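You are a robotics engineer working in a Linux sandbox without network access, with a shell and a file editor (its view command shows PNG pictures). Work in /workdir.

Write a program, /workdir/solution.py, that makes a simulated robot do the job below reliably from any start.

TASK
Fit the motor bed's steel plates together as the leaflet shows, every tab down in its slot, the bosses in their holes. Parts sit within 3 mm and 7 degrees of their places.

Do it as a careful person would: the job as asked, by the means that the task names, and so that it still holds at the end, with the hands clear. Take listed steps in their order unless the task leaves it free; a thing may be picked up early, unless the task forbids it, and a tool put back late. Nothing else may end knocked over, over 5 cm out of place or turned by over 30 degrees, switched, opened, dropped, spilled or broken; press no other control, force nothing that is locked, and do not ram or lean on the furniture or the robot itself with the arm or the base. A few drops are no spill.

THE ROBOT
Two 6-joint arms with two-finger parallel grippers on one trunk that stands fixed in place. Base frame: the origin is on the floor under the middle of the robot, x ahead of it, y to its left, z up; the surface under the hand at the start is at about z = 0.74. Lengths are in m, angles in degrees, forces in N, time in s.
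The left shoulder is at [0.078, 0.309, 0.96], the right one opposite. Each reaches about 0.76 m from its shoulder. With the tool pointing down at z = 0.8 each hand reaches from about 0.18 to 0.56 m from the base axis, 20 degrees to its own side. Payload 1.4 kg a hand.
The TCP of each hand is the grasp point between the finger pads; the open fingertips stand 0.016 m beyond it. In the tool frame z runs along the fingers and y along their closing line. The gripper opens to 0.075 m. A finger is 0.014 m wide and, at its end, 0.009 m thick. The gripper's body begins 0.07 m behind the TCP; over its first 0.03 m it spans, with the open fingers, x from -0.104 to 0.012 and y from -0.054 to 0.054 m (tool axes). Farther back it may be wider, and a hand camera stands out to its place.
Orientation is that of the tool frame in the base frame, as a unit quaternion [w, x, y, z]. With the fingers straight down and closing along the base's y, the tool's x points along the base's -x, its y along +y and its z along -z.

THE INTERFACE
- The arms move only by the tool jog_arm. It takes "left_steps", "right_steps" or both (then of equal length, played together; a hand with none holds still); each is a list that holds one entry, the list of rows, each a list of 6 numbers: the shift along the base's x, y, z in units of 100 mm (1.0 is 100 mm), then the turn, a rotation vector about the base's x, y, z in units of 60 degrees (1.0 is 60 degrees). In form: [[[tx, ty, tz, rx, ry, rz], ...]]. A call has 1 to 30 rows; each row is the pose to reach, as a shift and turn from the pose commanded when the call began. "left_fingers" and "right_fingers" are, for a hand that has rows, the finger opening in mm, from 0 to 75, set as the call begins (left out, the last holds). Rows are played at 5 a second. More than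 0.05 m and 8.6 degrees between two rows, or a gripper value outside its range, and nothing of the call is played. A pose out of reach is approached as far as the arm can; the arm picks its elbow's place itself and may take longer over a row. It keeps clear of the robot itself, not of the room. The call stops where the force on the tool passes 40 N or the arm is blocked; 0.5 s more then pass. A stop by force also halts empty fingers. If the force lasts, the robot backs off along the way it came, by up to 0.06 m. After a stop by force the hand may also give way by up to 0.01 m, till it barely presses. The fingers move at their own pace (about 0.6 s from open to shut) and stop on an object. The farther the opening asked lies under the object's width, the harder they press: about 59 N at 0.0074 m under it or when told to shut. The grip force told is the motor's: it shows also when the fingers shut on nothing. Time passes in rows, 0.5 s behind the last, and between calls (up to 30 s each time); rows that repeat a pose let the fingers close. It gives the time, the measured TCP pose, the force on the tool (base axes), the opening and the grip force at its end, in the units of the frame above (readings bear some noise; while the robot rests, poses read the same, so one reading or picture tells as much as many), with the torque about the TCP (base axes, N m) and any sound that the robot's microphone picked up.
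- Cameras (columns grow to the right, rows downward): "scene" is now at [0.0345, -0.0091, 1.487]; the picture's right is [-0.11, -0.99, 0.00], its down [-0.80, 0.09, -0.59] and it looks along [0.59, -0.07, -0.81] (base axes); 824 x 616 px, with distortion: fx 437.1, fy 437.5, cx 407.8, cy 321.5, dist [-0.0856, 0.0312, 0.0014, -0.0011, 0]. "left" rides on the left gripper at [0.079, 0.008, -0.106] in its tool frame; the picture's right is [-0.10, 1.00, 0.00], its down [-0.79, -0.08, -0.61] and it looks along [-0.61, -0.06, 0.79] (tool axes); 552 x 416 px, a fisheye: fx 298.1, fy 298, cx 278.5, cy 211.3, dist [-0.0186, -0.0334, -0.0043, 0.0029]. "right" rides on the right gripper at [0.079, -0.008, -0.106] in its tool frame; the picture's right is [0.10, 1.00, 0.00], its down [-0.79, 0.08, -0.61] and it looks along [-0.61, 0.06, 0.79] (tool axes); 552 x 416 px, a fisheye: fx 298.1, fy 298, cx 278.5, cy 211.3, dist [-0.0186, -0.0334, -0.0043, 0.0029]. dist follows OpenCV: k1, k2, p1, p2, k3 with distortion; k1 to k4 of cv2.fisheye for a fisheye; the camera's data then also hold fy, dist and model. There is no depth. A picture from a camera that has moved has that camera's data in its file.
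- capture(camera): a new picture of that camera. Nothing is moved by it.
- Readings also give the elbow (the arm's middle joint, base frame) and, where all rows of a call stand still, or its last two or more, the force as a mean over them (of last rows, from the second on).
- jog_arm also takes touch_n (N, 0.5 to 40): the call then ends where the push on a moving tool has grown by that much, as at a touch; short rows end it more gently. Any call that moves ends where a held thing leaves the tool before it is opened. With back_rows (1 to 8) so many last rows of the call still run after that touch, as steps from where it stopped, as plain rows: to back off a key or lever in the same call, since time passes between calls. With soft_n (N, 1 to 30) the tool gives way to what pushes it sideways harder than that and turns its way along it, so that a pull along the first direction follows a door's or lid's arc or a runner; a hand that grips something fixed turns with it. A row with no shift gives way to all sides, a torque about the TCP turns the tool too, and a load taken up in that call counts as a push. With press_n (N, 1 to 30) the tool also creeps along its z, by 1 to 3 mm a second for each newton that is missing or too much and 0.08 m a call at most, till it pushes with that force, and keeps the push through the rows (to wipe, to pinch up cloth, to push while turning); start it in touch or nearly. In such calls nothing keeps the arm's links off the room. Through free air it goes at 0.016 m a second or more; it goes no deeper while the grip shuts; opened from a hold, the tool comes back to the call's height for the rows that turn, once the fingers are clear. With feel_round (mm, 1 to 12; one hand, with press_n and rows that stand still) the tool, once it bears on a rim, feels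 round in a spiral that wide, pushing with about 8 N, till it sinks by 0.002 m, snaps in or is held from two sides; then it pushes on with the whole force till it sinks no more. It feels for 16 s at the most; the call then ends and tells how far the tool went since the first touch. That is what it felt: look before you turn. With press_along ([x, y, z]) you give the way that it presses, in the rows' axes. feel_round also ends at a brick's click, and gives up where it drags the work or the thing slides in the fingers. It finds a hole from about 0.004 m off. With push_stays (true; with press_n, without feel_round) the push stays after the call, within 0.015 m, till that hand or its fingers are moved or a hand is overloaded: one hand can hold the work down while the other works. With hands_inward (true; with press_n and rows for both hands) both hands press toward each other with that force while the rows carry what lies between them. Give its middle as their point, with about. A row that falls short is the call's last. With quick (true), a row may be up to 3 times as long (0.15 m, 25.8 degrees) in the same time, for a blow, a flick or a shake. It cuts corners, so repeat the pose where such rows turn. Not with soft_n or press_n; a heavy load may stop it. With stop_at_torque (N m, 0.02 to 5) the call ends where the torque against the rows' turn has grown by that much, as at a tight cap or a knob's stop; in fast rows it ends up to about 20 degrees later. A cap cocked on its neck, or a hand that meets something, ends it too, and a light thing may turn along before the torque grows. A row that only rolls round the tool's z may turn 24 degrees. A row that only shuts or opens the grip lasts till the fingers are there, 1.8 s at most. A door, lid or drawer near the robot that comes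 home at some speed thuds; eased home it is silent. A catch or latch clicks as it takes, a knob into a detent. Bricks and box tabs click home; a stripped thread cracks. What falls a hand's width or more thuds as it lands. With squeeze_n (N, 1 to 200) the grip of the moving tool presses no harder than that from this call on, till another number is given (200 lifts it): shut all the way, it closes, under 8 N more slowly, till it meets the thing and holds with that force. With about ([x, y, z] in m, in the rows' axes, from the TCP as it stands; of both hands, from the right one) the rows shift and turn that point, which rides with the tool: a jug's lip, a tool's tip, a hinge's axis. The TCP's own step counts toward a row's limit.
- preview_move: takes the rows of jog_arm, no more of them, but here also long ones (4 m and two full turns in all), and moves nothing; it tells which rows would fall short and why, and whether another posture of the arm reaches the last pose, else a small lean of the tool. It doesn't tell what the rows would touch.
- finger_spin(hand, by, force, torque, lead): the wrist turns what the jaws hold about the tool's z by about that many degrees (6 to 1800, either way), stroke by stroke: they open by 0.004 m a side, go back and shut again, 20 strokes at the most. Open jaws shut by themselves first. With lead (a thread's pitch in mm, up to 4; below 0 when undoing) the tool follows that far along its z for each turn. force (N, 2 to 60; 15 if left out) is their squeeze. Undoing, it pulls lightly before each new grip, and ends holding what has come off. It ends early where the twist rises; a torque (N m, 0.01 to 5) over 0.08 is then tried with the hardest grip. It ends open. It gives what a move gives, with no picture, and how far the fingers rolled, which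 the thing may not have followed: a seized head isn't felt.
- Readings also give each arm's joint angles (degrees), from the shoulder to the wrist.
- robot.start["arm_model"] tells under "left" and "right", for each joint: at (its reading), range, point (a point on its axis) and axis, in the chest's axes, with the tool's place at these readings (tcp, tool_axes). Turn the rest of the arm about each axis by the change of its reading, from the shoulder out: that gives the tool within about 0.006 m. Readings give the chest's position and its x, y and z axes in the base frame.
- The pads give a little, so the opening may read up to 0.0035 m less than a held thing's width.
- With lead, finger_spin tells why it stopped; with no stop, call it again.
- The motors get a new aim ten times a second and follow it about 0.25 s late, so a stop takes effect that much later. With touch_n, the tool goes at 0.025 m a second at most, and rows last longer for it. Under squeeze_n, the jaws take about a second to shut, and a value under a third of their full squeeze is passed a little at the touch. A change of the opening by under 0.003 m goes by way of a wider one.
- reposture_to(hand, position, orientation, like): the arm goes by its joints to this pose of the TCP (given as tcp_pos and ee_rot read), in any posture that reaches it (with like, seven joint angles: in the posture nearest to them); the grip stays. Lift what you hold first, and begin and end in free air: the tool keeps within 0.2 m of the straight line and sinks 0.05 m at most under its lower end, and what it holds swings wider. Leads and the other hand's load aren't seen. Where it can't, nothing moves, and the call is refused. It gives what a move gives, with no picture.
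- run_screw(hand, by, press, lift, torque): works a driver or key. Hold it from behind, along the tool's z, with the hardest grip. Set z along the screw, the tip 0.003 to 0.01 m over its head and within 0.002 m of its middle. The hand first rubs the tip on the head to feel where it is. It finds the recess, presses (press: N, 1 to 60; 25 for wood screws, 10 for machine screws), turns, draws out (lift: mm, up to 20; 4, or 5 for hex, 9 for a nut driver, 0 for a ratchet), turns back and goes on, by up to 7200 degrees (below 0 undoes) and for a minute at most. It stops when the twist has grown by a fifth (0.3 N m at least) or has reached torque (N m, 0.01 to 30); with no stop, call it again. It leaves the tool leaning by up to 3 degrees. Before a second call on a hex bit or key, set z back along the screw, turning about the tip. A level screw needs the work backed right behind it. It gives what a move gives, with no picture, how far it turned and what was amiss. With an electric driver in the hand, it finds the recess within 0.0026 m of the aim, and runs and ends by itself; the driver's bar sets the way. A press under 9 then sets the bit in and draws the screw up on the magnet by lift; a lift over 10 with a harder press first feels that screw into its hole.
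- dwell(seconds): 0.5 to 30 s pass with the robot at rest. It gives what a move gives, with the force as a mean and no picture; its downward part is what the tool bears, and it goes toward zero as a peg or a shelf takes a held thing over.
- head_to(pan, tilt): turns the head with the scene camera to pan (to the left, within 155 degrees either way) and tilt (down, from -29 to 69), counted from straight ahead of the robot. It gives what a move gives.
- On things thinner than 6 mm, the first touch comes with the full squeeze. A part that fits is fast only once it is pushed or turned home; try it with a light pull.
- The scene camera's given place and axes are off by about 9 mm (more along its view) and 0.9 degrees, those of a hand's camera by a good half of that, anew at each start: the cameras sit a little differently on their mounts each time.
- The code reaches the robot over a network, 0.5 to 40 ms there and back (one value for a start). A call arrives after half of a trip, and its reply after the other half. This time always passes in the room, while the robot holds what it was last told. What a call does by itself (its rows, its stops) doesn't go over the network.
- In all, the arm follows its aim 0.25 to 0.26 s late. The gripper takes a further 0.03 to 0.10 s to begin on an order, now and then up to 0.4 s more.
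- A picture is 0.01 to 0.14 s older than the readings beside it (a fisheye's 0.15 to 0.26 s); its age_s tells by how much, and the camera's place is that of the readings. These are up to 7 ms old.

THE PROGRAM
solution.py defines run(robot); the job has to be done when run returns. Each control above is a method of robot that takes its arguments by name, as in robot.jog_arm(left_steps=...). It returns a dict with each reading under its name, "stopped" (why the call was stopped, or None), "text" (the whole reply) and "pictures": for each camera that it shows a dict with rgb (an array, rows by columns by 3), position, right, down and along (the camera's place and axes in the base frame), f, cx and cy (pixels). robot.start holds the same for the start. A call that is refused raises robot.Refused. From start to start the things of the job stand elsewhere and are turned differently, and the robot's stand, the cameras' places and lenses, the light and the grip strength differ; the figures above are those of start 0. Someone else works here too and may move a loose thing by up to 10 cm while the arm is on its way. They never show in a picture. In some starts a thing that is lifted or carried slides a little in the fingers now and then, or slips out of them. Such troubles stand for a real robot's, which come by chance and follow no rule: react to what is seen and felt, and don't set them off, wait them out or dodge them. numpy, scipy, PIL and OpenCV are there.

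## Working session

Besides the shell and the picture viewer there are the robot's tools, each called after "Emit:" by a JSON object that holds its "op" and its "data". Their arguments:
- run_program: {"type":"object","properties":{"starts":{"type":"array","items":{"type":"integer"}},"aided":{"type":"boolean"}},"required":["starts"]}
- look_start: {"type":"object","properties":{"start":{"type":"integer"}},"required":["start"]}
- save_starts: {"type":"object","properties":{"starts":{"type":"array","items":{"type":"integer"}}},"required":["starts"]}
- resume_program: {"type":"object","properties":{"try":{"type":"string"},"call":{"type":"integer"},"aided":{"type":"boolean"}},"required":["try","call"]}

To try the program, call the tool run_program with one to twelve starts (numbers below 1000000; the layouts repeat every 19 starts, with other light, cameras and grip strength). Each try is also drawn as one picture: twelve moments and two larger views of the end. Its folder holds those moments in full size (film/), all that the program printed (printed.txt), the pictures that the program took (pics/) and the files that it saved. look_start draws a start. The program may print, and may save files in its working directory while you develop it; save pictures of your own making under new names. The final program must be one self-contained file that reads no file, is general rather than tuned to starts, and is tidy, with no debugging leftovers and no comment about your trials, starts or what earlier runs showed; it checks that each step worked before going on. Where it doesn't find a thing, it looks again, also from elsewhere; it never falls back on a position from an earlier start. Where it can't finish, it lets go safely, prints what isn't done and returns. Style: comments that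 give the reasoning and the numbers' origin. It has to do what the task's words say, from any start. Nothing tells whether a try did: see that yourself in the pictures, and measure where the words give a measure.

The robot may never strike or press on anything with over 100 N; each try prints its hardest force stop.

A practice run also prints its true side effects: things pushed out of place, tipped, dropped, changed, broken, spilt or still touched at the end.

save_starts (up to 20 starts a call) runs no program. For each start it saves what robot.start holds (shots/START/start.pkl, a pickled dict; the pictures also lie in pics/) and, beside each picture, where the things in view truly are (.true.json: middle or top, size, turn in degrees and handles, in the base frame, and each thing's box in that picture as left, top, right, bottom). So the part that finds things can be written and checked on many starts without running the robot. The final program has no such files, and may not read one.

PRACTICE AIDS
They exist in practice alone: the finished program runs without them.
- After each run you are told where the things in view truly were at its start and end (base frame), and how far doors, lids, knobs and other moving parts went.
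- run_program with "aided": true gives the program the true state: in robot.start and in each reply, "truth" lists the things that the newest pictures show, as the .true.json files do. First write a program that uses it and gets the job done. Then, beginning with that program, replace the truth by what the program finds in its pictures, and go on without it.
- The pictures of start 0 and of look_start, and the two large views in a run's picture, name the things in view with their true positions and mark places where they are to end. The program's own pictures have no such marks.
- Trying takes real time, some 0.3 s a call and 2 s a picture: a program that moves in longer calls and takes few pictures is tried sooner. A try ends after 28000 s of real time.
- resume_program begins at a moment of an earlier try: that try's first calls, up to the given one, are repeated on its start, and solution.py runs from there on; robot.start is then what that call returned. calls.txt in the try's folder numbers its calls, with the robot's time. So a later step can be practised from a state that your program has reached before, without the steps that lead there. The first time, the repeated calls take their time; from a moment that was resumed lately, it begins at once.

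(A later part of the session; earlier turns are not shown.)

```bash
cd /workdir && cat src/d_arm_model.py src/e_arm.py
```

```text
# --------------------------------------------------------------------------------------
# The arm as a chain of six joints, and the hand as a set of shapes.
# --------------------------------------------------------------------------------------

# From robot.start["arm_model"], at the posture with the upper arm upright and the fingers straight down.
# The angles here count from that posture, about these axes for both arms.
JOINT_AXES = np.array([EZ, EY, EY, EY, EX, EZ])
LINKS = np.array([(0.02, 0, 0), (0, 0, 0.264), (0.245, 0, 0.06), (0, 0, -0.074), (0, 0, 0), (-0.044, 0, -0.1663)])
SHOULDER = {"left": np.array([0.06, 0.3, 0.96]), "right": np.array([0.06, -0.3, 0.96])}
DOWN = np.diag([-1.0, 1.0, -1.0])
FOREARM_SLANT = np.arctan2(LINKS[2, 0], LINKS[2, 2])
LOWEST = np.array([-140, -88, -FOREARM_SLANT / DEG, -178, -88, -118]) * DEG
HIGHEST = np.array([140, 118, 85, -2, 88, 118]) * DEG


def forward(hand, angles):
    """The tool's pose, the joints' places, and the Jacobian (shift and turn in the room's axes)."""
    axes, at, places, spins = np.eye(3), SHOULDER[hand], [], []
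    for axis, link, angle in zip(JOINT_AXES, LINKS, angles):
        places.append(at)
        spins.append(axes @ axis)
        axes = axes @ rotation(axis * angle)
        at = at + axes @ link
    places, spins = np.array(places), np.array(spins)
    return pose(at, axes @ DOWN), places, np.vstack([cross(spins, at - places).T, spins.T])


def backward(hand, tool):
    """Joint angles for a pose of the tool, elbow up; out of reach, the elbow comes out overstretched."""
    axes = tool[:3, :3] @ DOWN
    wrist = tool[:3, 3] - axes @ LINKS[5] - SHOULDER[hand]
    swing = np.arctan2(wrist[1], wrist[0])
    m = rotation(-swing * EZ) @ axes
    pitch = np.arctan2(m[0, 2], m[2, 2])
    out = np.hypot(wrist[0], wrist[1]) - LINKS[0, 0] - LINKS[3, 2] * np.sin(pitch)
    up = wrist[2] - LINKS[3, 2] * np.cos(pitch)
    upper, fore = LINKS[1, 2], np.linalg.norm(LINKS[2])
    bend = np.arccos(np.clip((out ** 2 + up ** 2 - upper ** 2 - fore ** 2) / (2 * upper * fore), -1, 1))
    lift = np.arctan2(out, up) - np.arctan2(fore * np.sin(bend), upper + fore * np.cos(bend))
    elbow = bend - FOREARM_SLANT
    return np.array([swing, lift, elbow, pitch - lift - elbow,
                     -np.arcsin(np.clip(m[1, 2], -1, 1)), np.arctan2(m[1, 0], m[1, 1])])


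def leeway(angles):
    """Degrees to the nearest joint limit. The last 12 degrees of the elbow add only 3 mm of reach and are left out."""
    return (np.minimum(angles - LOWEST - 12 * DEG * np.eye(6)[2], HIGHEST - angles)).min() / DEG


def tool_axes(yaw, pitch=0.0, roll=0.0):
    """Fingers down, camera on the near side of `yaw`; a negative pitch points the fingers away from the camera."""
    return rotation(EZ * yaw * DEG) @ rotation(EY * pitch * DEG) @ rotation(EX * roll * DEG) @ DOWN


# Where the hand cameras are meant to sit in the tool's frame (from the task; the right is the left mirrored).
MOUNT = {hand: pose((0.0795, side * 0.0077, -0.1066), orthonormal(np.array(
    [[-side * 0.098, -0.787, -0.609], [0.995, -side * 0.077, -side * 0.060], [0, -0.612, 0.791]])))
    for hand, side in zip(HANDS, (1, -1))}

# A finger from the side, in three slices with their thickness: the task's sizes, filled in from pictures.
FINGER_SLICES = [([(7, 16), (-7, 16), (-10.5, 10), (-15, 5), (-20, -2), (-26, -12), (7, -12)], 9),
                 ([(7, -12), (-26, -12), (-41, -35), (7, -35)], 17),
                 ([(7, -35), (-41, -35), (-52, -47), (-72, -57), (-100, -63), (-100, -70), (7, -70)], 25)]
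FINGERS = {side: Shape("finger", [Prism(outline, *sorted((0, -side * thick)), along="y")
                                  for outline, thick in FINGER_SLICES], 2 * MM) for side in (1, -1)}
PALM = Shape("gripper", [Prism(rectangle(-46, 0, 116, 108), -100, -70),
                         Prism(circle(-44, 0, 64, 8), -200, -100)], 4 * MM)
CAMERA = Shape("hand camera", [Prism(rectangle(86, 0, 36, 44), -134, -98),
                               Prism(rectangle(26, 0, 84, 26), -122, -104)], 4 * MM)
LIMBS = {joint: Shape("arm", [Prism(rectangle(0, 0, 70, 80), -35, np.linalg.norm(LINKS[joint]) / MM + 35)], 8 * MM)
         for joint in (1, 2, 3)}

# The finger's edges that stand out against the bench in the hand's own camera (x, y from the pad, z in mm).
FINGER_LINES = [[(6.6, 0.3, 14.3), (6.6, 2.3, 14.3)],
                [(6.6, 2.5, 14.3), (6.6, 3.1, 12.3), (6.6, 5.6, -1.7), (6.6, 8, -13.7), (6.6, 11.4, -21.7), (6.6, 21.8, -46.7)],
                [(-6.3, 0, 12.3), (-14.6, 0, 3.3), (-19.7, 0, -3.7), (-34.9, 0, -27.7)]]
FINGER_WIRES = {side: Shape("finger", [], lines=[np.array(line) * [1, side, 1] for line in FINGER_LINES]) for side in (1, -1)}


def find_mount(hand, pictures, opening):
    """The camera's pose in the tool's frame, from where the open fingers show in its pictures."""
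    views = [View(picture) for picture in pictures]
    for view in views:
        view.pose = MOUNT[hand]
    wires = [Thing(FINGER_WIRES[side], shift(y=side * opening / 2)) for side in (1, -1)]
    starts = scan([Edges(view, wires) for view in views], [np.eye(4)], grid(1.2 * MM, *[13 * MM] * 3), 1.5, 4, 3 * MM)
    result = best_fit(views, wires, MOUNT[hand], spreads(4, 0.35), (), starts, gap=2)
    return inverse(result.motion) @ MOUNT[hand]


def blank_own_hand(view, mount, opening):
    back = inverse(mount)
    outer = FINGER_LINES[0] + FINGER_LINES[1] + [(7, 25.5, -57), (9, 25.5, -70), (-20, 25.5, -70)]
    for side in (1, -1):
        for inner in ([(-50, 0, -45)] + FINGER_LINES[2][::-1], [(7, 0, -70)]):
            view.blank(apply(back, (np.array(outer + inner) * MM + [0, opening / 2, 0]) * [1, side, 1]), 3)
    rim = [(9, y, -61) for y in range(-55, 56, 10)] + [(12, y, -100) for y in (55, 20)] + [(30, 0, -106)] + [(12, y, -100) for y in (-20, -55)]
    view.blank(apply(back, np.array(rim) * MM), 3)


def hand_things(tool, opening):
    fingers = [Thing(FINGERS[side], tool @ shift(y=side * opening / 2)) for side in (1, -1)]
    return fingers + [Thing(PALM, tool), Thing(CAMERA, tool)]


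def limb_things(places):
    across = unit(cross(EZ, places[1] - places[0]))
    along = {joint: unit(places[joint + 1] - places[joint]) for joint in LIMBS}
    return [Thing(LIMBS[joint], pose(places[joint], np.c_[cross(across, z), across, z])) for joint, z in along.items()]


class Calibration:
    """How the true tool pose follows from the joints' readings, learnt from pictures of the sole plate.

    Unknown are the shoulder's pose (6), and for each joint its zero, its give under gravity and its backlash,
    and a last small correction at the tool (6).
    """
    # Give (rad per N m) and backlash (degrees) as measured on these arms; the task tells how far the zeros stray.
    USUAL = np.r_[np.zeros(4), -0.7 * DEG, np.zeros(7), np.array([0, 0.4, 1, 6, 4, 0.5]) / 1000,
                  np.array([-0.19, -0.04, -0.02, -0.04, -0.07, -0.04]) * DEG, np.zeros(6)]
    SPREAD = np.r_[spreads((20, 20, 6), 0.7), np.full(6, 2.5 * DEG), np.array([1, 1, 2, 3, 3, 2]) / 1000, np.full(6, 0.04 * DEG),
                   spreads(0.8, 0.25)]
    SCATTER = spreads(0.5, 0.1)   # what no such model explains

    def __init__(self, hand):
        self.hand, self.values, self.samples = hand, self.USUAL.copy(), []
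        self.mount = MOUNT[hand]
        self.covariance = np.diag(self.SPREAD ** 2)

    def _chain(self, angles, side, load):
        tool, places, slopes = forward(self.hand, angles)
        # About a kilogram each sits at the elbow, at the wrist and in the hand.
        masses = [(2, 1.0, places[2]), (3, 1.0, places[3]), (6, 1.0, apply(tool, np.array([-0.035, 0, -0.08]))),
                  (6, load, tool[:3, 3])]
        torque = sum(-9.81 * mass * cross(slopes[3:].T, at - places)[:, 2] * (np.arange(6) < joints)
                     for joints, mass, at in masses)
        v = self.values
        tool, places, slopes = forward(self.hand, angles + v[6:12] + v[12:18] * torque + v[18:24] * side)
        base = about(SHOULDER[self.hand], from_six(v[:6]))
        return base @ tool @ from_six(v[24:]), apply(base, places), slopes, torque

    def tool(self, angles, side, load):
        return self._chain(angles, side, load)[:2]

    def camera(self, angles, side, load):
        """The camera's pose, and how it changes with each unknown."""
        tool, _, joints, torque = self._chain(angles, side, load)
        camera = tool @ self.mount

        def about_point(point, axes):
            return np.block([[axes, cross(axes.T, camera[:3, 3] - point).T], [np.zeros((3, 3)), axes]])
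        joints = about_point(tool[:3, 3], np.eye(3)) @ joints
        return camera, np.hstack([about_point(SHOULDER[self.hand], np.eye(3)), joints, joints * torque, joints * side,
                                  about_point(tool[:3, 3], tool[:3, :3])])

    def learn(self, state, seen, covariance):
        """`state` is what camera() takes, `seen` where the picture put the camera."""
        self.samples.append((state, seen, np.linalg.inv(covariance + np.diag(self.SCATTER ** 2))))
        self.solve()

    def solve(self):
        used = self.samples[:12] + self.samples[12:][-40:]
        for _ in range(3 if len(used) < 12 else 1):
            matrix = np.diag(self.SPREAD ** -2.0)
            pull = matrix @ (self.USUAL - self.values)
            for state, seen, weight in used:
                camera, slopes = self.camera(*state)
                miss = difference(seen, camera)
                weight = weight / (1 + (miss @ weight @ miss / 30) * (len(used) > 5))   # a bad picture counts less
                matrix += slopes.T @ weight @ slopes
                pull += slopes.T @ weight @ miss
            self.covariance = np.linalg.inv(matrix)
            self.values = self.values + self.covariance @ pull


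# --------------------------------------------------------------------------------------
# Driving an arm. All moves are planned in joint angles and sent as rows of poses.
# --------------------------------------------------------------------------------------

class Trouble(Exception):
    """A step went wrong in a way that a fresh look and another try may mend."""


class Link:
    """The robot, with its newest readings."""

    def __init__(self, robot):
        self.robot, self.reading = robot, robot.start

    def call(self, control, **arguments):
        self.reading = getattr(self.robot, control)(**arguments)
        return self.reading

    def picture(self, camera):
        return self.robot.capture(camera=camera)["pictures"][camera]


class Arm:
    STIFFNESS = np.array([80.0, 80.0, 80.0, 40.0, 10.0, 10.0])         # N m per rad, from the sag under a known load
    FRICTION = np.array([0.25, 0.75, 0.55, 0.4, 0.38, 0.4]) * DEG      # by this much a joint trails its command

    def __init__(self, link, hand):
        self.link, self.hand = link, hand
        self.calibration = Calibration(hand)
        self.friction = self.FRICTION.copy()
        self.trim = np.zeros(6)       # what the command needs on top of friction and load, learnt as it goes
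        self.side = np.zeros(6)       # the way each joint last moved
        self.drift = np.zeros(6)      # what the newest picture showed beyond the calibration
        self.held, self.grip = None, None
        self.aim = self.goal = self.angles
        self.aim_known = False

    @property
    def angles(self):
        """The joints as read, in this program's counting."""
        q = np.array(self.link.reading[self.hand + "_joint angles"])[[0, 1, 3, 4, 5, 6]] - [0, 0, 90, 90, 90, 0]
        mirror = 1 if self.hand == "left" else -1
        return q * [-mirror, 1, 1, 1, mirror, mirror] * DEG

    @property
    def opening(self):
        return self.link.reading[self.hand + "_gripper_width"]

    @property
    def load(self):
        return self.held.shape.mass if self.held else 0.0

    def tool_at(self, angles):
        return moved(self.calibration.tool(angles, self.side, self.load)[0], self.drift)

    @property
    def tool(self):
        return self.tool_at(self.angles)

    def angles_for(self, tool):
        """The readings at which the tool truly is at this pose."""
        target = backward(self.hand, tool)
        angles = target - self.calibration.values[6:12]
        for _ in range(4):
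            angles = backward(self.hand, moved(forward(self.hand, angles)[0], difference(tool, self.tool_at(angles))))
        return angles

    def things(self, angles=None, opening=None):
        """The hand and the arm as shapes."""
        tool, places = self.calibration.tool(self.angles if angles is None else angles, self.side, self.load)
        return hand_things(moved(tool, self.drift), self.opening if opening is None else opening) + limb_things(places)

    def _play(self, aims, **options):
        """Send commanded angles, one row each."""
        while len(aims):
            origin = forward(self.hand, self.aim)[0]
            rows = np.array([difference(forward(self.hand, aim)[0], origin) for aim in aims[:30]])
            rows = rows[:max(1, np.sum(np.cumsum(np.linalg.norm(rows[:, 3:], axis=1) > 100 * DEG) == 0))]
            steps = {self.hand + "_steps": [(rows / np.repeat([0.1, 60 * DEG], 3)).tolist()]}
            reply = self.link.call("jog_arm", **steps, **options)
            self.aim, aims = aims[len(rows) - 1], aims[len(rows):]
            if reply["stopped"] or "short by" in reply["text"]:
                self.aim = self.goal = self.angles
                self.aim_known = False
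                raise Trouble(f"the {self.hand} arm stopped: {reply['stopped'] or 'out of reach'}")

    def renew_aim(self):
        """After a stop the commanded pose is known only roughly; a move to where the arm is sets it anew."""
        here = forward(self.hand, self.angles)[0]
        try:
            self.link.call("reposture_to", hand=self.hand, position=here[:3, 3].tolist(),
                           orientation=to_quaternion(here[:3, :3]), like=list(self.link.reading[self.hand + "_joint angles"]))
        except self.link.robot.Refused:
            return
        self.aim, self.goal, self.aim_known = backward(self.hand, here), self.angles, True

    def follow(self, path, push=None, bear=1.0, fingers=None):
        """Go through these readings, one row each.

        The joints are soft, so the command leads each by its friction, and by the bend that the load (`bear` of it)
        and the wanted `push` (force and the point where it acts, one pair a row) will cause.
        """
        aims, last = [], self.aim
        for row, angles in enumerate(path):
            self.side = np.clip(self.side + (angles - self.goal) / (0.06 * DEG), -1, 1)
            self.goal = angles
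            tool, _, slopes = forward(self.hand, angles)
            forces = [] if push is None else [(push[row][0], apply(tool, push[row][1]))]
            if self.held:
                forces.append((EZ * 9.81 * self.load * bear, apply(tool @ self.grip, self.held.shape.middle)))
            wrench = sum((np.r_[force, cross(at - tool[:3, 3], force)] for force, at in forces), np.zeros(6))
            aim = angles + self.side * self.friction + self.trim + slopes.T @ wrench / self.STIFFNESS
            aim = np.clip(aim, LOWEST + np.array([1, 1, 4, 1, 1, 1]) * DEG, HIGHEST - DEG / 2)
            aims += self.between(last, aim, 45 * MM, 7.5)
            last = aim
        self._play(aims, **({} if fingers is None else {self.hand + "_fingers": float(fingers / MM)}))

    def between(self, start, end, step, degrees, ease=False):
        """Angles from start to end, so close that the tool moves `step` and turns `degrees` at most."""
        poses = [forward(self.hand, start + (end - start) * t)[0] for t in np.linspace(0, 1, 5)]
        pace = 4 * max(np.linalg.norm(difference(a, b).reshape(2, 3), axis=1) @ np.diag([1 / step, 1 / (degrees * DEG)]) @ axis
                       for a, b in zip(poses, poses[1:]) for axis in np.eye(2))
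        count = int(pace * (1.35 if ease else 1.05)) + (2 if ease else 1)
        t = np.arange(1, count + 1) / count
        if ease:                  # gentle at both ends, so that nothing held is shaken
            t = t - 0.55 * np.sin(2 * np.pi * t) / (2 * np.pi)
        return [start + (end - start) * share for share in t]

    def straight(self, start, end, step, degrees=4.0):
        """Angles along the straight way between two poses of the tool."""
        change = difference(end, start)
        count = max(1, int(np.ceil(max(np.linalg.norm(change[:3]) / step, np.linalg.norm(change[3:]) / (degrees * DEG)) - 1e-6)))
        return [self.angles_for(moved(start, change * (i + 1) / count)) for i in range(count)]

    def learn_lag(self, rate):
        """In free air, whatever the joints still miss goes into the next commands."""
        miss = np.clip(self.goal - self.angles, -1.5 * DEG, 1.5 * DEG)
        self.trim = self.trim + rate * miss
        self.friction = np.clip(self.friction + 0.12 * miss * self.side, 0.5 * self.FRICTION, 1.8 * self.FRICTION)
```

```bash
cd /workdir && cat src/f_bench.py dev.py rec.py e5.py t10.py build.py
```

```text
# --------------------------------------------------------------------------------------
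# The bench: what is known to be where, and looking and moving about on it.
# --------------------------------------------------------------------------------------

def note(*words):
    print(*words, flush=True)


def other(hand):
    return HANDS[hand == "left"]


def viewpoint(hand, target, yaw, pitch, distance, roll=0.0, aside=0.0):
    """The tool's pose from which the target shows 17 degrees above the picture's middle, clear of the fingers."""
    camera = pose(axes=tool_axes(yaw, pitch, roll)) @ MOUNT[hand]
    sight = camera[:3, :3] @ rotation(EY * aside * DEG) @ rotation(EX * 17 * DEG) @ EZ
    return pose(target - sight * distance, camera[:3, :3]) @ inverse(MOUNT[hand])


class Bench:
    """The sole plate, where the first scene picture puts it, is the measure of all places."""

    def __init__(self, robot):
        self.link = Link(robot)
        self.arms = {hand: Arm(self.link, hand) for hand in HANDS}
        self.sole = None
        self.fitted = []          # parts that are in their places
        self.loose = []           # parts that are not
        self.fixtures = []        # stands, rest and block
        self.floor = TABLE + 0.085    # till the bench is surveyed, stay above the tallest thing on it
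        self.wall = 0.72
        self.scene_error = np.eye(4)

    @property
    def things(self):
        return ([self.sole] if self.sole else []) + self.fitted + self.loose + self.fixtures

    def obstacles(self, arm, without=()):
        """All that this arm and its load must keep clear of."""
        things = [thing for thing in self.things if thing is not arm.held and thing not in without]
        return Obstacles(things + self.arms[other(arm.hand)].things(), self.wall, self.floor)

    # ---- moving ----

    def clearance(self, arm, angles, obstacles, opening=None):
        things = arm.things(angles, opening)
        if arm.held:
            things.append(Thing(arm.held.shape, things[2].pose @ arm.grip))
        return obstacles.clearance(things)

    def route(self, arm, goal, opening=None):
        """Postures to go through, by the joints, to reach the goal without touching anything."""
        obstacles, start = self.obstacles(arm), arm.goal
        need = min(20 * MM, *(self.clearance(arm, end, obstacles, opening) - 2 * MM for end in (start, goal)))

        def raised(angles, by):
            angles = arm.angles_for(shift(z=by) @ arm.tool_at(angles))
            return np.clip(angles, LOWEST + np.array([3, 3, 14, 3, 3, 3]) * DEG, HIGHEST - 3 * DEG)
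        detours = [[]] + [vias for by in (0.04, 0.1) for vias in
                          ([raised(start, by)], [raised(goal, by)], [raised(start, by), raised(goal, by)])]
        detours.append([raised(start, 0.1), self.parking(arm), raised(goal, 0.1)])
        for vias in detours:
            stops = [start, *vias, goal]
            if all(self.clearance(arm, angles, obstacles, opening) >= need
                   for a, b in zip(stops, stops[1:]) for angles in arm.between(a, b, 20 * MM, 6)):
                return stops[1:]
        return None

    def travel(self, arm, goal, fingers=None):
        if not arm.aim_known:
            arm.renew_aim()
        stops = self.route(arm, goal, fingers)
        if stops is None:
            raise Trouble(f"no clear way for the {arm.hand} arm")
        step = 30 * MM if arm.held else 40 * MM
        path = [angles for a, b in zip([arm.goal] + stops, stops) for angles in arm.between(a, b, step, 6.5, ease=True)]
        arm.drift = np.zeros(6)
        # The last rows stand still, as a hand's picture is a quarter of a second old when it comes.
        arm.follow(path + [goal] * 2, fingers=fingers)
        arm.learn_lag(0.2)

    def parking(self, arm):
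        side = 1 if arm.hand == "left" else -1
        return backward(arm.hand, pose((0.22, side * 0.55, 0.96), tool_axes(side * 30, -10)))

    def park(self, arm):
        if np.abs(arm.goal - self.parking(arm)).max() > DEG:
            self.travel(arm, self.parking(arm))

    # ---- looking ----

    def register(self, view, spread):
        """Correct the camera's pose by the sole plate and what is fitted on it; the fit, if they show well enough."""
        anchors, frame = [self.sole] + self.fitted, pose(view.eye)
        edges = Edges(view, anchors, self.things)
        if len(edges) < 100:
            return None
        middle = edges.points.mean(0)
        doubt = np.linalg.norm(spread[:3]) + np.linalg.norm(spread[3:]) * np.linalg.norm(middle - view.eye)
        result = fit([view], anchors, frame, spread, self.things) if doubt < 6 * MM else None
        if result is None or result.support < 0.5:
            wide = np.clip(1.5 * doubt, 10 * MM, 56 * MM)
            turns = [0] + both_ways(3, 6) if doubt > 12 * MM else [0]
            depths = [0] + both_ways(0.012) if doubt > 12 * MM else [0]
            motions = [about(middle, turn(EZ, a)) @ pose(unit(middle - view.eye) * d) for a in turns for d in depths]
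            starts = scan([edges], motions, grid(2 * MM, wide, wide) @ view.pose[:3, :2].T, 2.0)
            result = best_fit([view], anchors, frame, np.maximum(spread, spreads(2, 0.4)), self.things, starts,
                              reach=(6, 4, 2.5, 1.5, 1, 1))
        if result.support < 0.4 or result.count < 80:
            return None
        view.pose = inverse(result.motion) @ view.pose
        return result

    def look(self, camera):
        """A new picture, with the camera's pose as well as it can be known."""
        picture = self.link.picture(camera)
        view = View(picture)
        view.picture = picture
        view.blockers = [thing for hand in HANDS if hand != camera for thing in self.arms[hand].things()]
        if camera == "scene":
            view.pose = view.told @ self.scene_error
            view.anchored = self.sole is not None and self.register(view, spreads(1, 0.15)) is not None
            return view
        arm = self.arms[camera]
        calibration = arm.calibration
        state = (backward(camera, view.told @ inverse(MOUNT[camera])), arm.side, arm.load)
        view.pose, slopes = calibration.camera(*state)
        blank_own_hand(view, calibration.mount, arm.opening)
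        spread = 1.5 * np.sqrt(np.diag(slopes @ calibration.covariance @ slopes.T) + calibration.SCATTER ** 2)
        if arm.held:
            arm.held.pose = view.pose @ inverse(calibration.mount) @ arm.grip
        result = self.register(view, spread)
        view.anchored = result is not None
        if view.anchored and np.all(np.diag(result.covariance) < spreads(1.0, 0.25) ** 2):
            calibration.learn(state, view.pose, result.covariance)
        tool = view.pose @ inverse(calibration.mount)
        arm.drift = difference(tool, calibration.tool(*state)[0])
        if arm.held:
            arm.held.pose = tool @ arm.grip
        return view

    def find_sole(self):
        for pan, tilt in ((0, 58), (12, 50), (-12, 64)):
            self.link.call("head_to", pan=pan, tilt=tilt)
            view = self.look("scene")
            level = shift(z=TABLE + 8 * MM)
            turns = [turn(EZ, a) @ level for a in range(-90, 90, 3)]
            fits = []
            for _, place in EdgeMap([view]).find(*top_edges([Thing(SOLE, np.eye(4))], 200), turns, 4, 12 * MM,
                                                 ((0.25, -0.3), (0.7, 0.3))):
                sole = Thing(SOLE, place)
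                # The camera is off by about 9 mm and 0.9 degrees; seen from the plate, that is a tilt and a lift.
                result = fit([view], [sole], place, spreads((5, 5, 12), (0.9, 0.9, 3)), reach=(5, 4, 2.5, 1.5, 1, 1))
                fits.append((result.evidence, result.support, result.motion @ place))
            _, support, seen = max(fits, key=lambda entry: entry[0])
            if support > 0.4:
                spot = view.on_level(view.project(seen[:3, 3]), level[2, 3])
                self.sole = Thing(SOLE, pose(spot) @ turn(EZ, heading(seen[:3, 0])))
                view.pose = self.sole.pose @ inverse(seen) @ view.pose
                self.scene_error = inverse(view.told) @ view.pose
                return view
        raise Trouble("the sole plate is not to be seen")

    def calibrate(self, arm):
        """Look at the sole plate from postures like those of the work. The pictures also serve the survey."""
        side = 1 if arm.hand == "right" else -1
        middle, views, pictures = self.sole.pose[:3, 3], [], [self.link.robot.start["pictures"][arm.hand]]
        arm.calibration.mount = find_mount(arm.hand, pictures, arm.opening)
        # Shift of the aim from the plate's middle (ahead, outward), then yaw, pitch, roll and aside in degrees.
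        for ahead, outward, *angles in ((0, 0, 35, -10, 0, 0), (-0.03, 0, 100, -5, 10, 0), (0.08, -0.05, 60, -40, -10, 0),
                                        (0.18, 0, 25, -35, 0, 0), (0.18, 0.16, 15, -35, 0, 0), (0, 0.06, -15, -5, -12, 0),
                                        (0, 0.2, 0, -15, 10, 0), (0, 0.26, 70, -25, 0, 0)):
            yaw, pitch, roll, aside = angles
            obstacles = self.obstacles(arm)
            for distance, more in itertools.product((0.26, 0.3, 0.34, 0.38), (0, -10, -20)):
                goal = arm.angles_for(viewpoint(arm.hand, middle + [ahead, -side * outward, 0], side * yaw, pitch + more,
                                                distance, side * roll, side * aside))
                if leeway(goal) > 4 and self.clearance(arm, goal, obstacles) >= Obstacles.FAR:
                    self.travel(arm, goal)
                    views.append(self.look(arm.hand))
                    pictures.append(views[-1].picture)
                    break
            if len(pictures) == 5:
                arm.calibration.mount = find_mount(arm.hand, pictures, arm.opening)
                arm.calibration.solve()
        self.park(arm)
        return views
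import glob,json,pickle,os,time,sys
for f in sorted(glob.glob('/workdir/src/*.py')): exec(compile(open(f).read(),f,'exec'))
from mont import mont
np.set_printoptions(precision=2,suppress=True,linewidth=200)
def loadview(path):
    d=json.load(open(path+'.json')); d['rgb']=cv2.imread(path+'.png')[...,::-1].copy(); return View(d)
def overlay(view,things,others=(),scale=2,crop=None,color=(0,255,0),gap=2.0,im=None):
    if im is None: im=cv2.resize(view.rgb[...,::-1],None,fx=scale,fy=scale,interpolation=cv2.INTER_CUBIC)
    if things:
      e=Edges(view,things,others,gap)
      if len(e):
        _,px,n=e.draw(np.eye(4)); w,c=e.look(px,n,2); m=(c*np.exp(-0.5*(w/0.8)**2)).max(1)
        for p,g in zip(px,m):
            cv2.circle(im,tuple(int(round(v*8)) for v in ((p+0.5)*scale-0.5)),5,color if g>0.3 else (0,0,255),-1,cv2.LINE_AA,3)
    if crop is not None: im=im[crop[1]*scale:crop[3]*scale,crop[0]*scale:crop[2]*scale]
    return im
def measure(pairs,face,sym=(1,1,1),reach=3,minn=3):
    acc={}
    for v,t,others in pairs:
        e=Edges(v,[t],others,1.0); P,px,n=e.draw(np.eye(4)); w,c=e.look(px,n,reach)
        sc=c*np.exp(-0.5*(w/reach)**2); k=sc.argmax(1); r=w[np.arange(len(k)),k]; ok=sc.max(1)>0.4
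        S=t.shape
        for i in np.flatnonzero(ok):
            j=e.index[i]
            if abs(S.first[j]@face)<0.99: continue
            if S.first[j]@t.pose[:3,:3].T@(v.eye-P[i])<0: continue
            o=t.pose[:3,:3]@S.second[j]; g=(v.project(P[i]+1e-5*o)-px[i])@n[i]/1e-5
            if abs(g)<700: continue
            mid=S.points[S.edge==S.edge[j]].mean(0)*1000; nn=S.second[j].copy()
            for a in range(3):
                if sym[a] and mid[a]<-1e-6: mid[a]*=-1; nn[a]*=-1
            mid=mid-np.array(face)*(mid@face)
            acc.setdefault((tuple(np.round(mid,1)+0),tuple(np.round(nn,1)+0)),[]).append(r[i]/g*1000)
    for k in sorted(acc):
        if len(acc[k])>=minn: print('  ',[float(x) for x in k[0]],[float(x) for x in k[1]],'%.2f'%np.median(acc[k]),len(acc[k]))
def lock(path,things,others=(),sp=(8,4)):
    v=loadview(path); best=None
    for a in (0,1):
        f=fit([v],things,v.pose,spreads(*sp),others,reach=(16,12,8,5,3,2,1.2,1.0,1.0)[a*2:])
        if best is None or f.evidence>best.evidence: best=f
    f=best; v.pose=inverse(f.motion)@v.pose; print(path[-9:],f.six[:3]*1000,f.six[3:]/DEG,round(f.support,2),f.count); return v

def lock2(path,things,others=(),wide=0.036):
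    v=loadview(path); e=Edges(v,things,others)
    mid=e.points.mean(0); ax=unit(mid-v.eye)
    off=grid(0.002,wide,wide)@v.pose[:3,:2].T
    hits=scan(e,[about(mid,turn(EZ,a))@pose(ax*d) for a in(-6,-3,0,3,6) for d in(-0.01,0,0.01)],off,2.0)
    fs=[fit([v],things,v.pose,spreads(15,5),others,reach=(6,4,2.5,1.5,1,1),start=to_six(inverse(v.pose)@m@v.pose)) for sc,m in hits]
    f=max(fs,key=lambda f:f.evidence); v.pose=inverse(f.motion)@v.pose; print(path[-9:],f.six[:3]*1000,f.six[3:]/DEG,round(f.support,2),f.count); return v
def refit(V,t,sp,others=(),reach=(6,4,2.5,1.5,1,1)):
    f=fit(V,[t],t.pose,spreads(*sp),others,reach=reach); t.pose=f.motion@t.pose; print(t.shape.name,t.pose[:3,3]*1000,heading(t.pose[:3,0]),round(f.support,2),f.count); return f

class Replay:
    class Refused(Exception): pass
    class End(BaseException): pass
    def __init__(s,d,stop=None):
        s.d=d; s.log=pickle.load(open(d+'/log.pkl','rb')); s.n=0; s.stop=stop
        s.files=dict(zip([i for i,l in enumerate(s.log) if l[0]=='capture'],sorted((f for f in glob.glob(d+'/pics/*.png') if '/000_' not in f),key=lambda f:int(os.path.basename(f).split('_')[0])))); s.start=s._fill(0)
    def _fill(s,n):
        r=dict(s.log[n][2]); r['pictures']={k:dict(p,rgb=cv2.imread(s.files[n] if n else '%s/pics/000_%s.png'%(s.d,k))[...,::-1].copy()) for k,p in r.get('pictures',{}).items()}; return r
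    def __getattr__(s,name):
        def f(**kw):
            s.n+=1
            if s.n>=len(s.log) or s.n==s.stop: raise s.End()
            if s.log[s.n][0]!=name: print('replay diverged at',s.n,name,s.log[s.n][0]); raise s.End()
            if 'refused' in s.log[s.n][2]: raise s.Refused()
            return s._fill(s.n)
        return f
def truth(s):
    T=[]
    for f in glob.glob(f'/workdir/shots/{s%19}/pics/*.true.json'):
        for t in json.load(open(f)):
            if not any(t['name']==u['name'] and np.allclose(t['centre'],u['centre'],atol=0.003) for u in T): T.append(t)
    return T
# dev only: records every reply (without pixels) so that a run can be replayed offline
import pickle,time,traceback,os
class Recorder:
    def __init__(s,robot):
        s._r=robot; s.start=robot.start; s.Refused=robot.Refused; s.log=[('start',{},s._strip(robot.start))]
    def _strip(s,r):
        r=dict(r); r['pictures']={k:{a:b for a,b in p.items() if a!='rgb'} for k,p in r.get('pictures',{}).items()}; return r
    def __getattr__(s,name):
        def f(**kw):
            try: r=getattr(s._r,name)(**kw)
            except s.Refused as e: s.log.append((name,kw,{'refused':str(e)})); raise
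            s.log.append((name,kw,s._strip(r))); return r
        return f
    def save(s): pickle.dump(s.log,open('log.pkl','wb'))
def run(robot):
    robot=Recorder(robot); out={}
    try:
        try: print('read',len(open('/workdir/NOTES.md').read()))
        except Exception as e: print('no read',e)
        b=Bench(robot)
        for arm in b.arms.values(): b.park(arm)
        views=[b.find_sole()]
        for h in HANDS: views+=b.calibrate(b.arms[h])
        print(b.sole.pose[:3,3],[int(v.anchored) for v in views[1:]],[len(a.calibration.samples) for a in b.arms.values()],time.process_time())
    except Exception: traceback.print_exc()
    finally: robot.save()
exec(open('dev.py').read())
sc=np.r_[[1000]*3,[1/DEG]*3]
for d in sys.argv[1:]:
    R=Replay(d); b=Bench(R)
    for arm in b.arms.values(): b.park(arm)
    views=[b.find_sole()]
    for h in HANDS: views+=b.calibrate(b.arms[h])
    out=[]
    for h in HANDS:
        C=b.arms[h].calibration; E=np.array([difference(seen,C.camera(*st)[0])*sc for st,seen,w in C.samples])
        print(d,h,len(E),'res',np.sqrt((E**2).mean(0)),'tool',C.values[24:]*sc,'fr',b.arms[h].friction/DEG,'trim',b.arms[h].trim/DEG)
    for v in views: v._contrast={}
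    pickle.dump((b.sole.pose,[(v.picture,v.pose,v.usable,v.anchored) for v in views]),open('v/survey%s.pkl'%d.split('start')[1],'wb'))
    if d==sys.argv[1]: mont([overlay(v,[b.sole],scale=1) for v in views[1:]],'v/a.png',4,0.8)
import glob,sys
s=''.join(open(f).read() for f in sorted(glob.glob('/workdir/src/*.py')))
for f in sys.argv[1:]: s+='\n\n'+open(f).read()
open('/workdir/solution.py','w').write(s); compile(s,'s','exec'); print(s.count('\n'),'lines')
```

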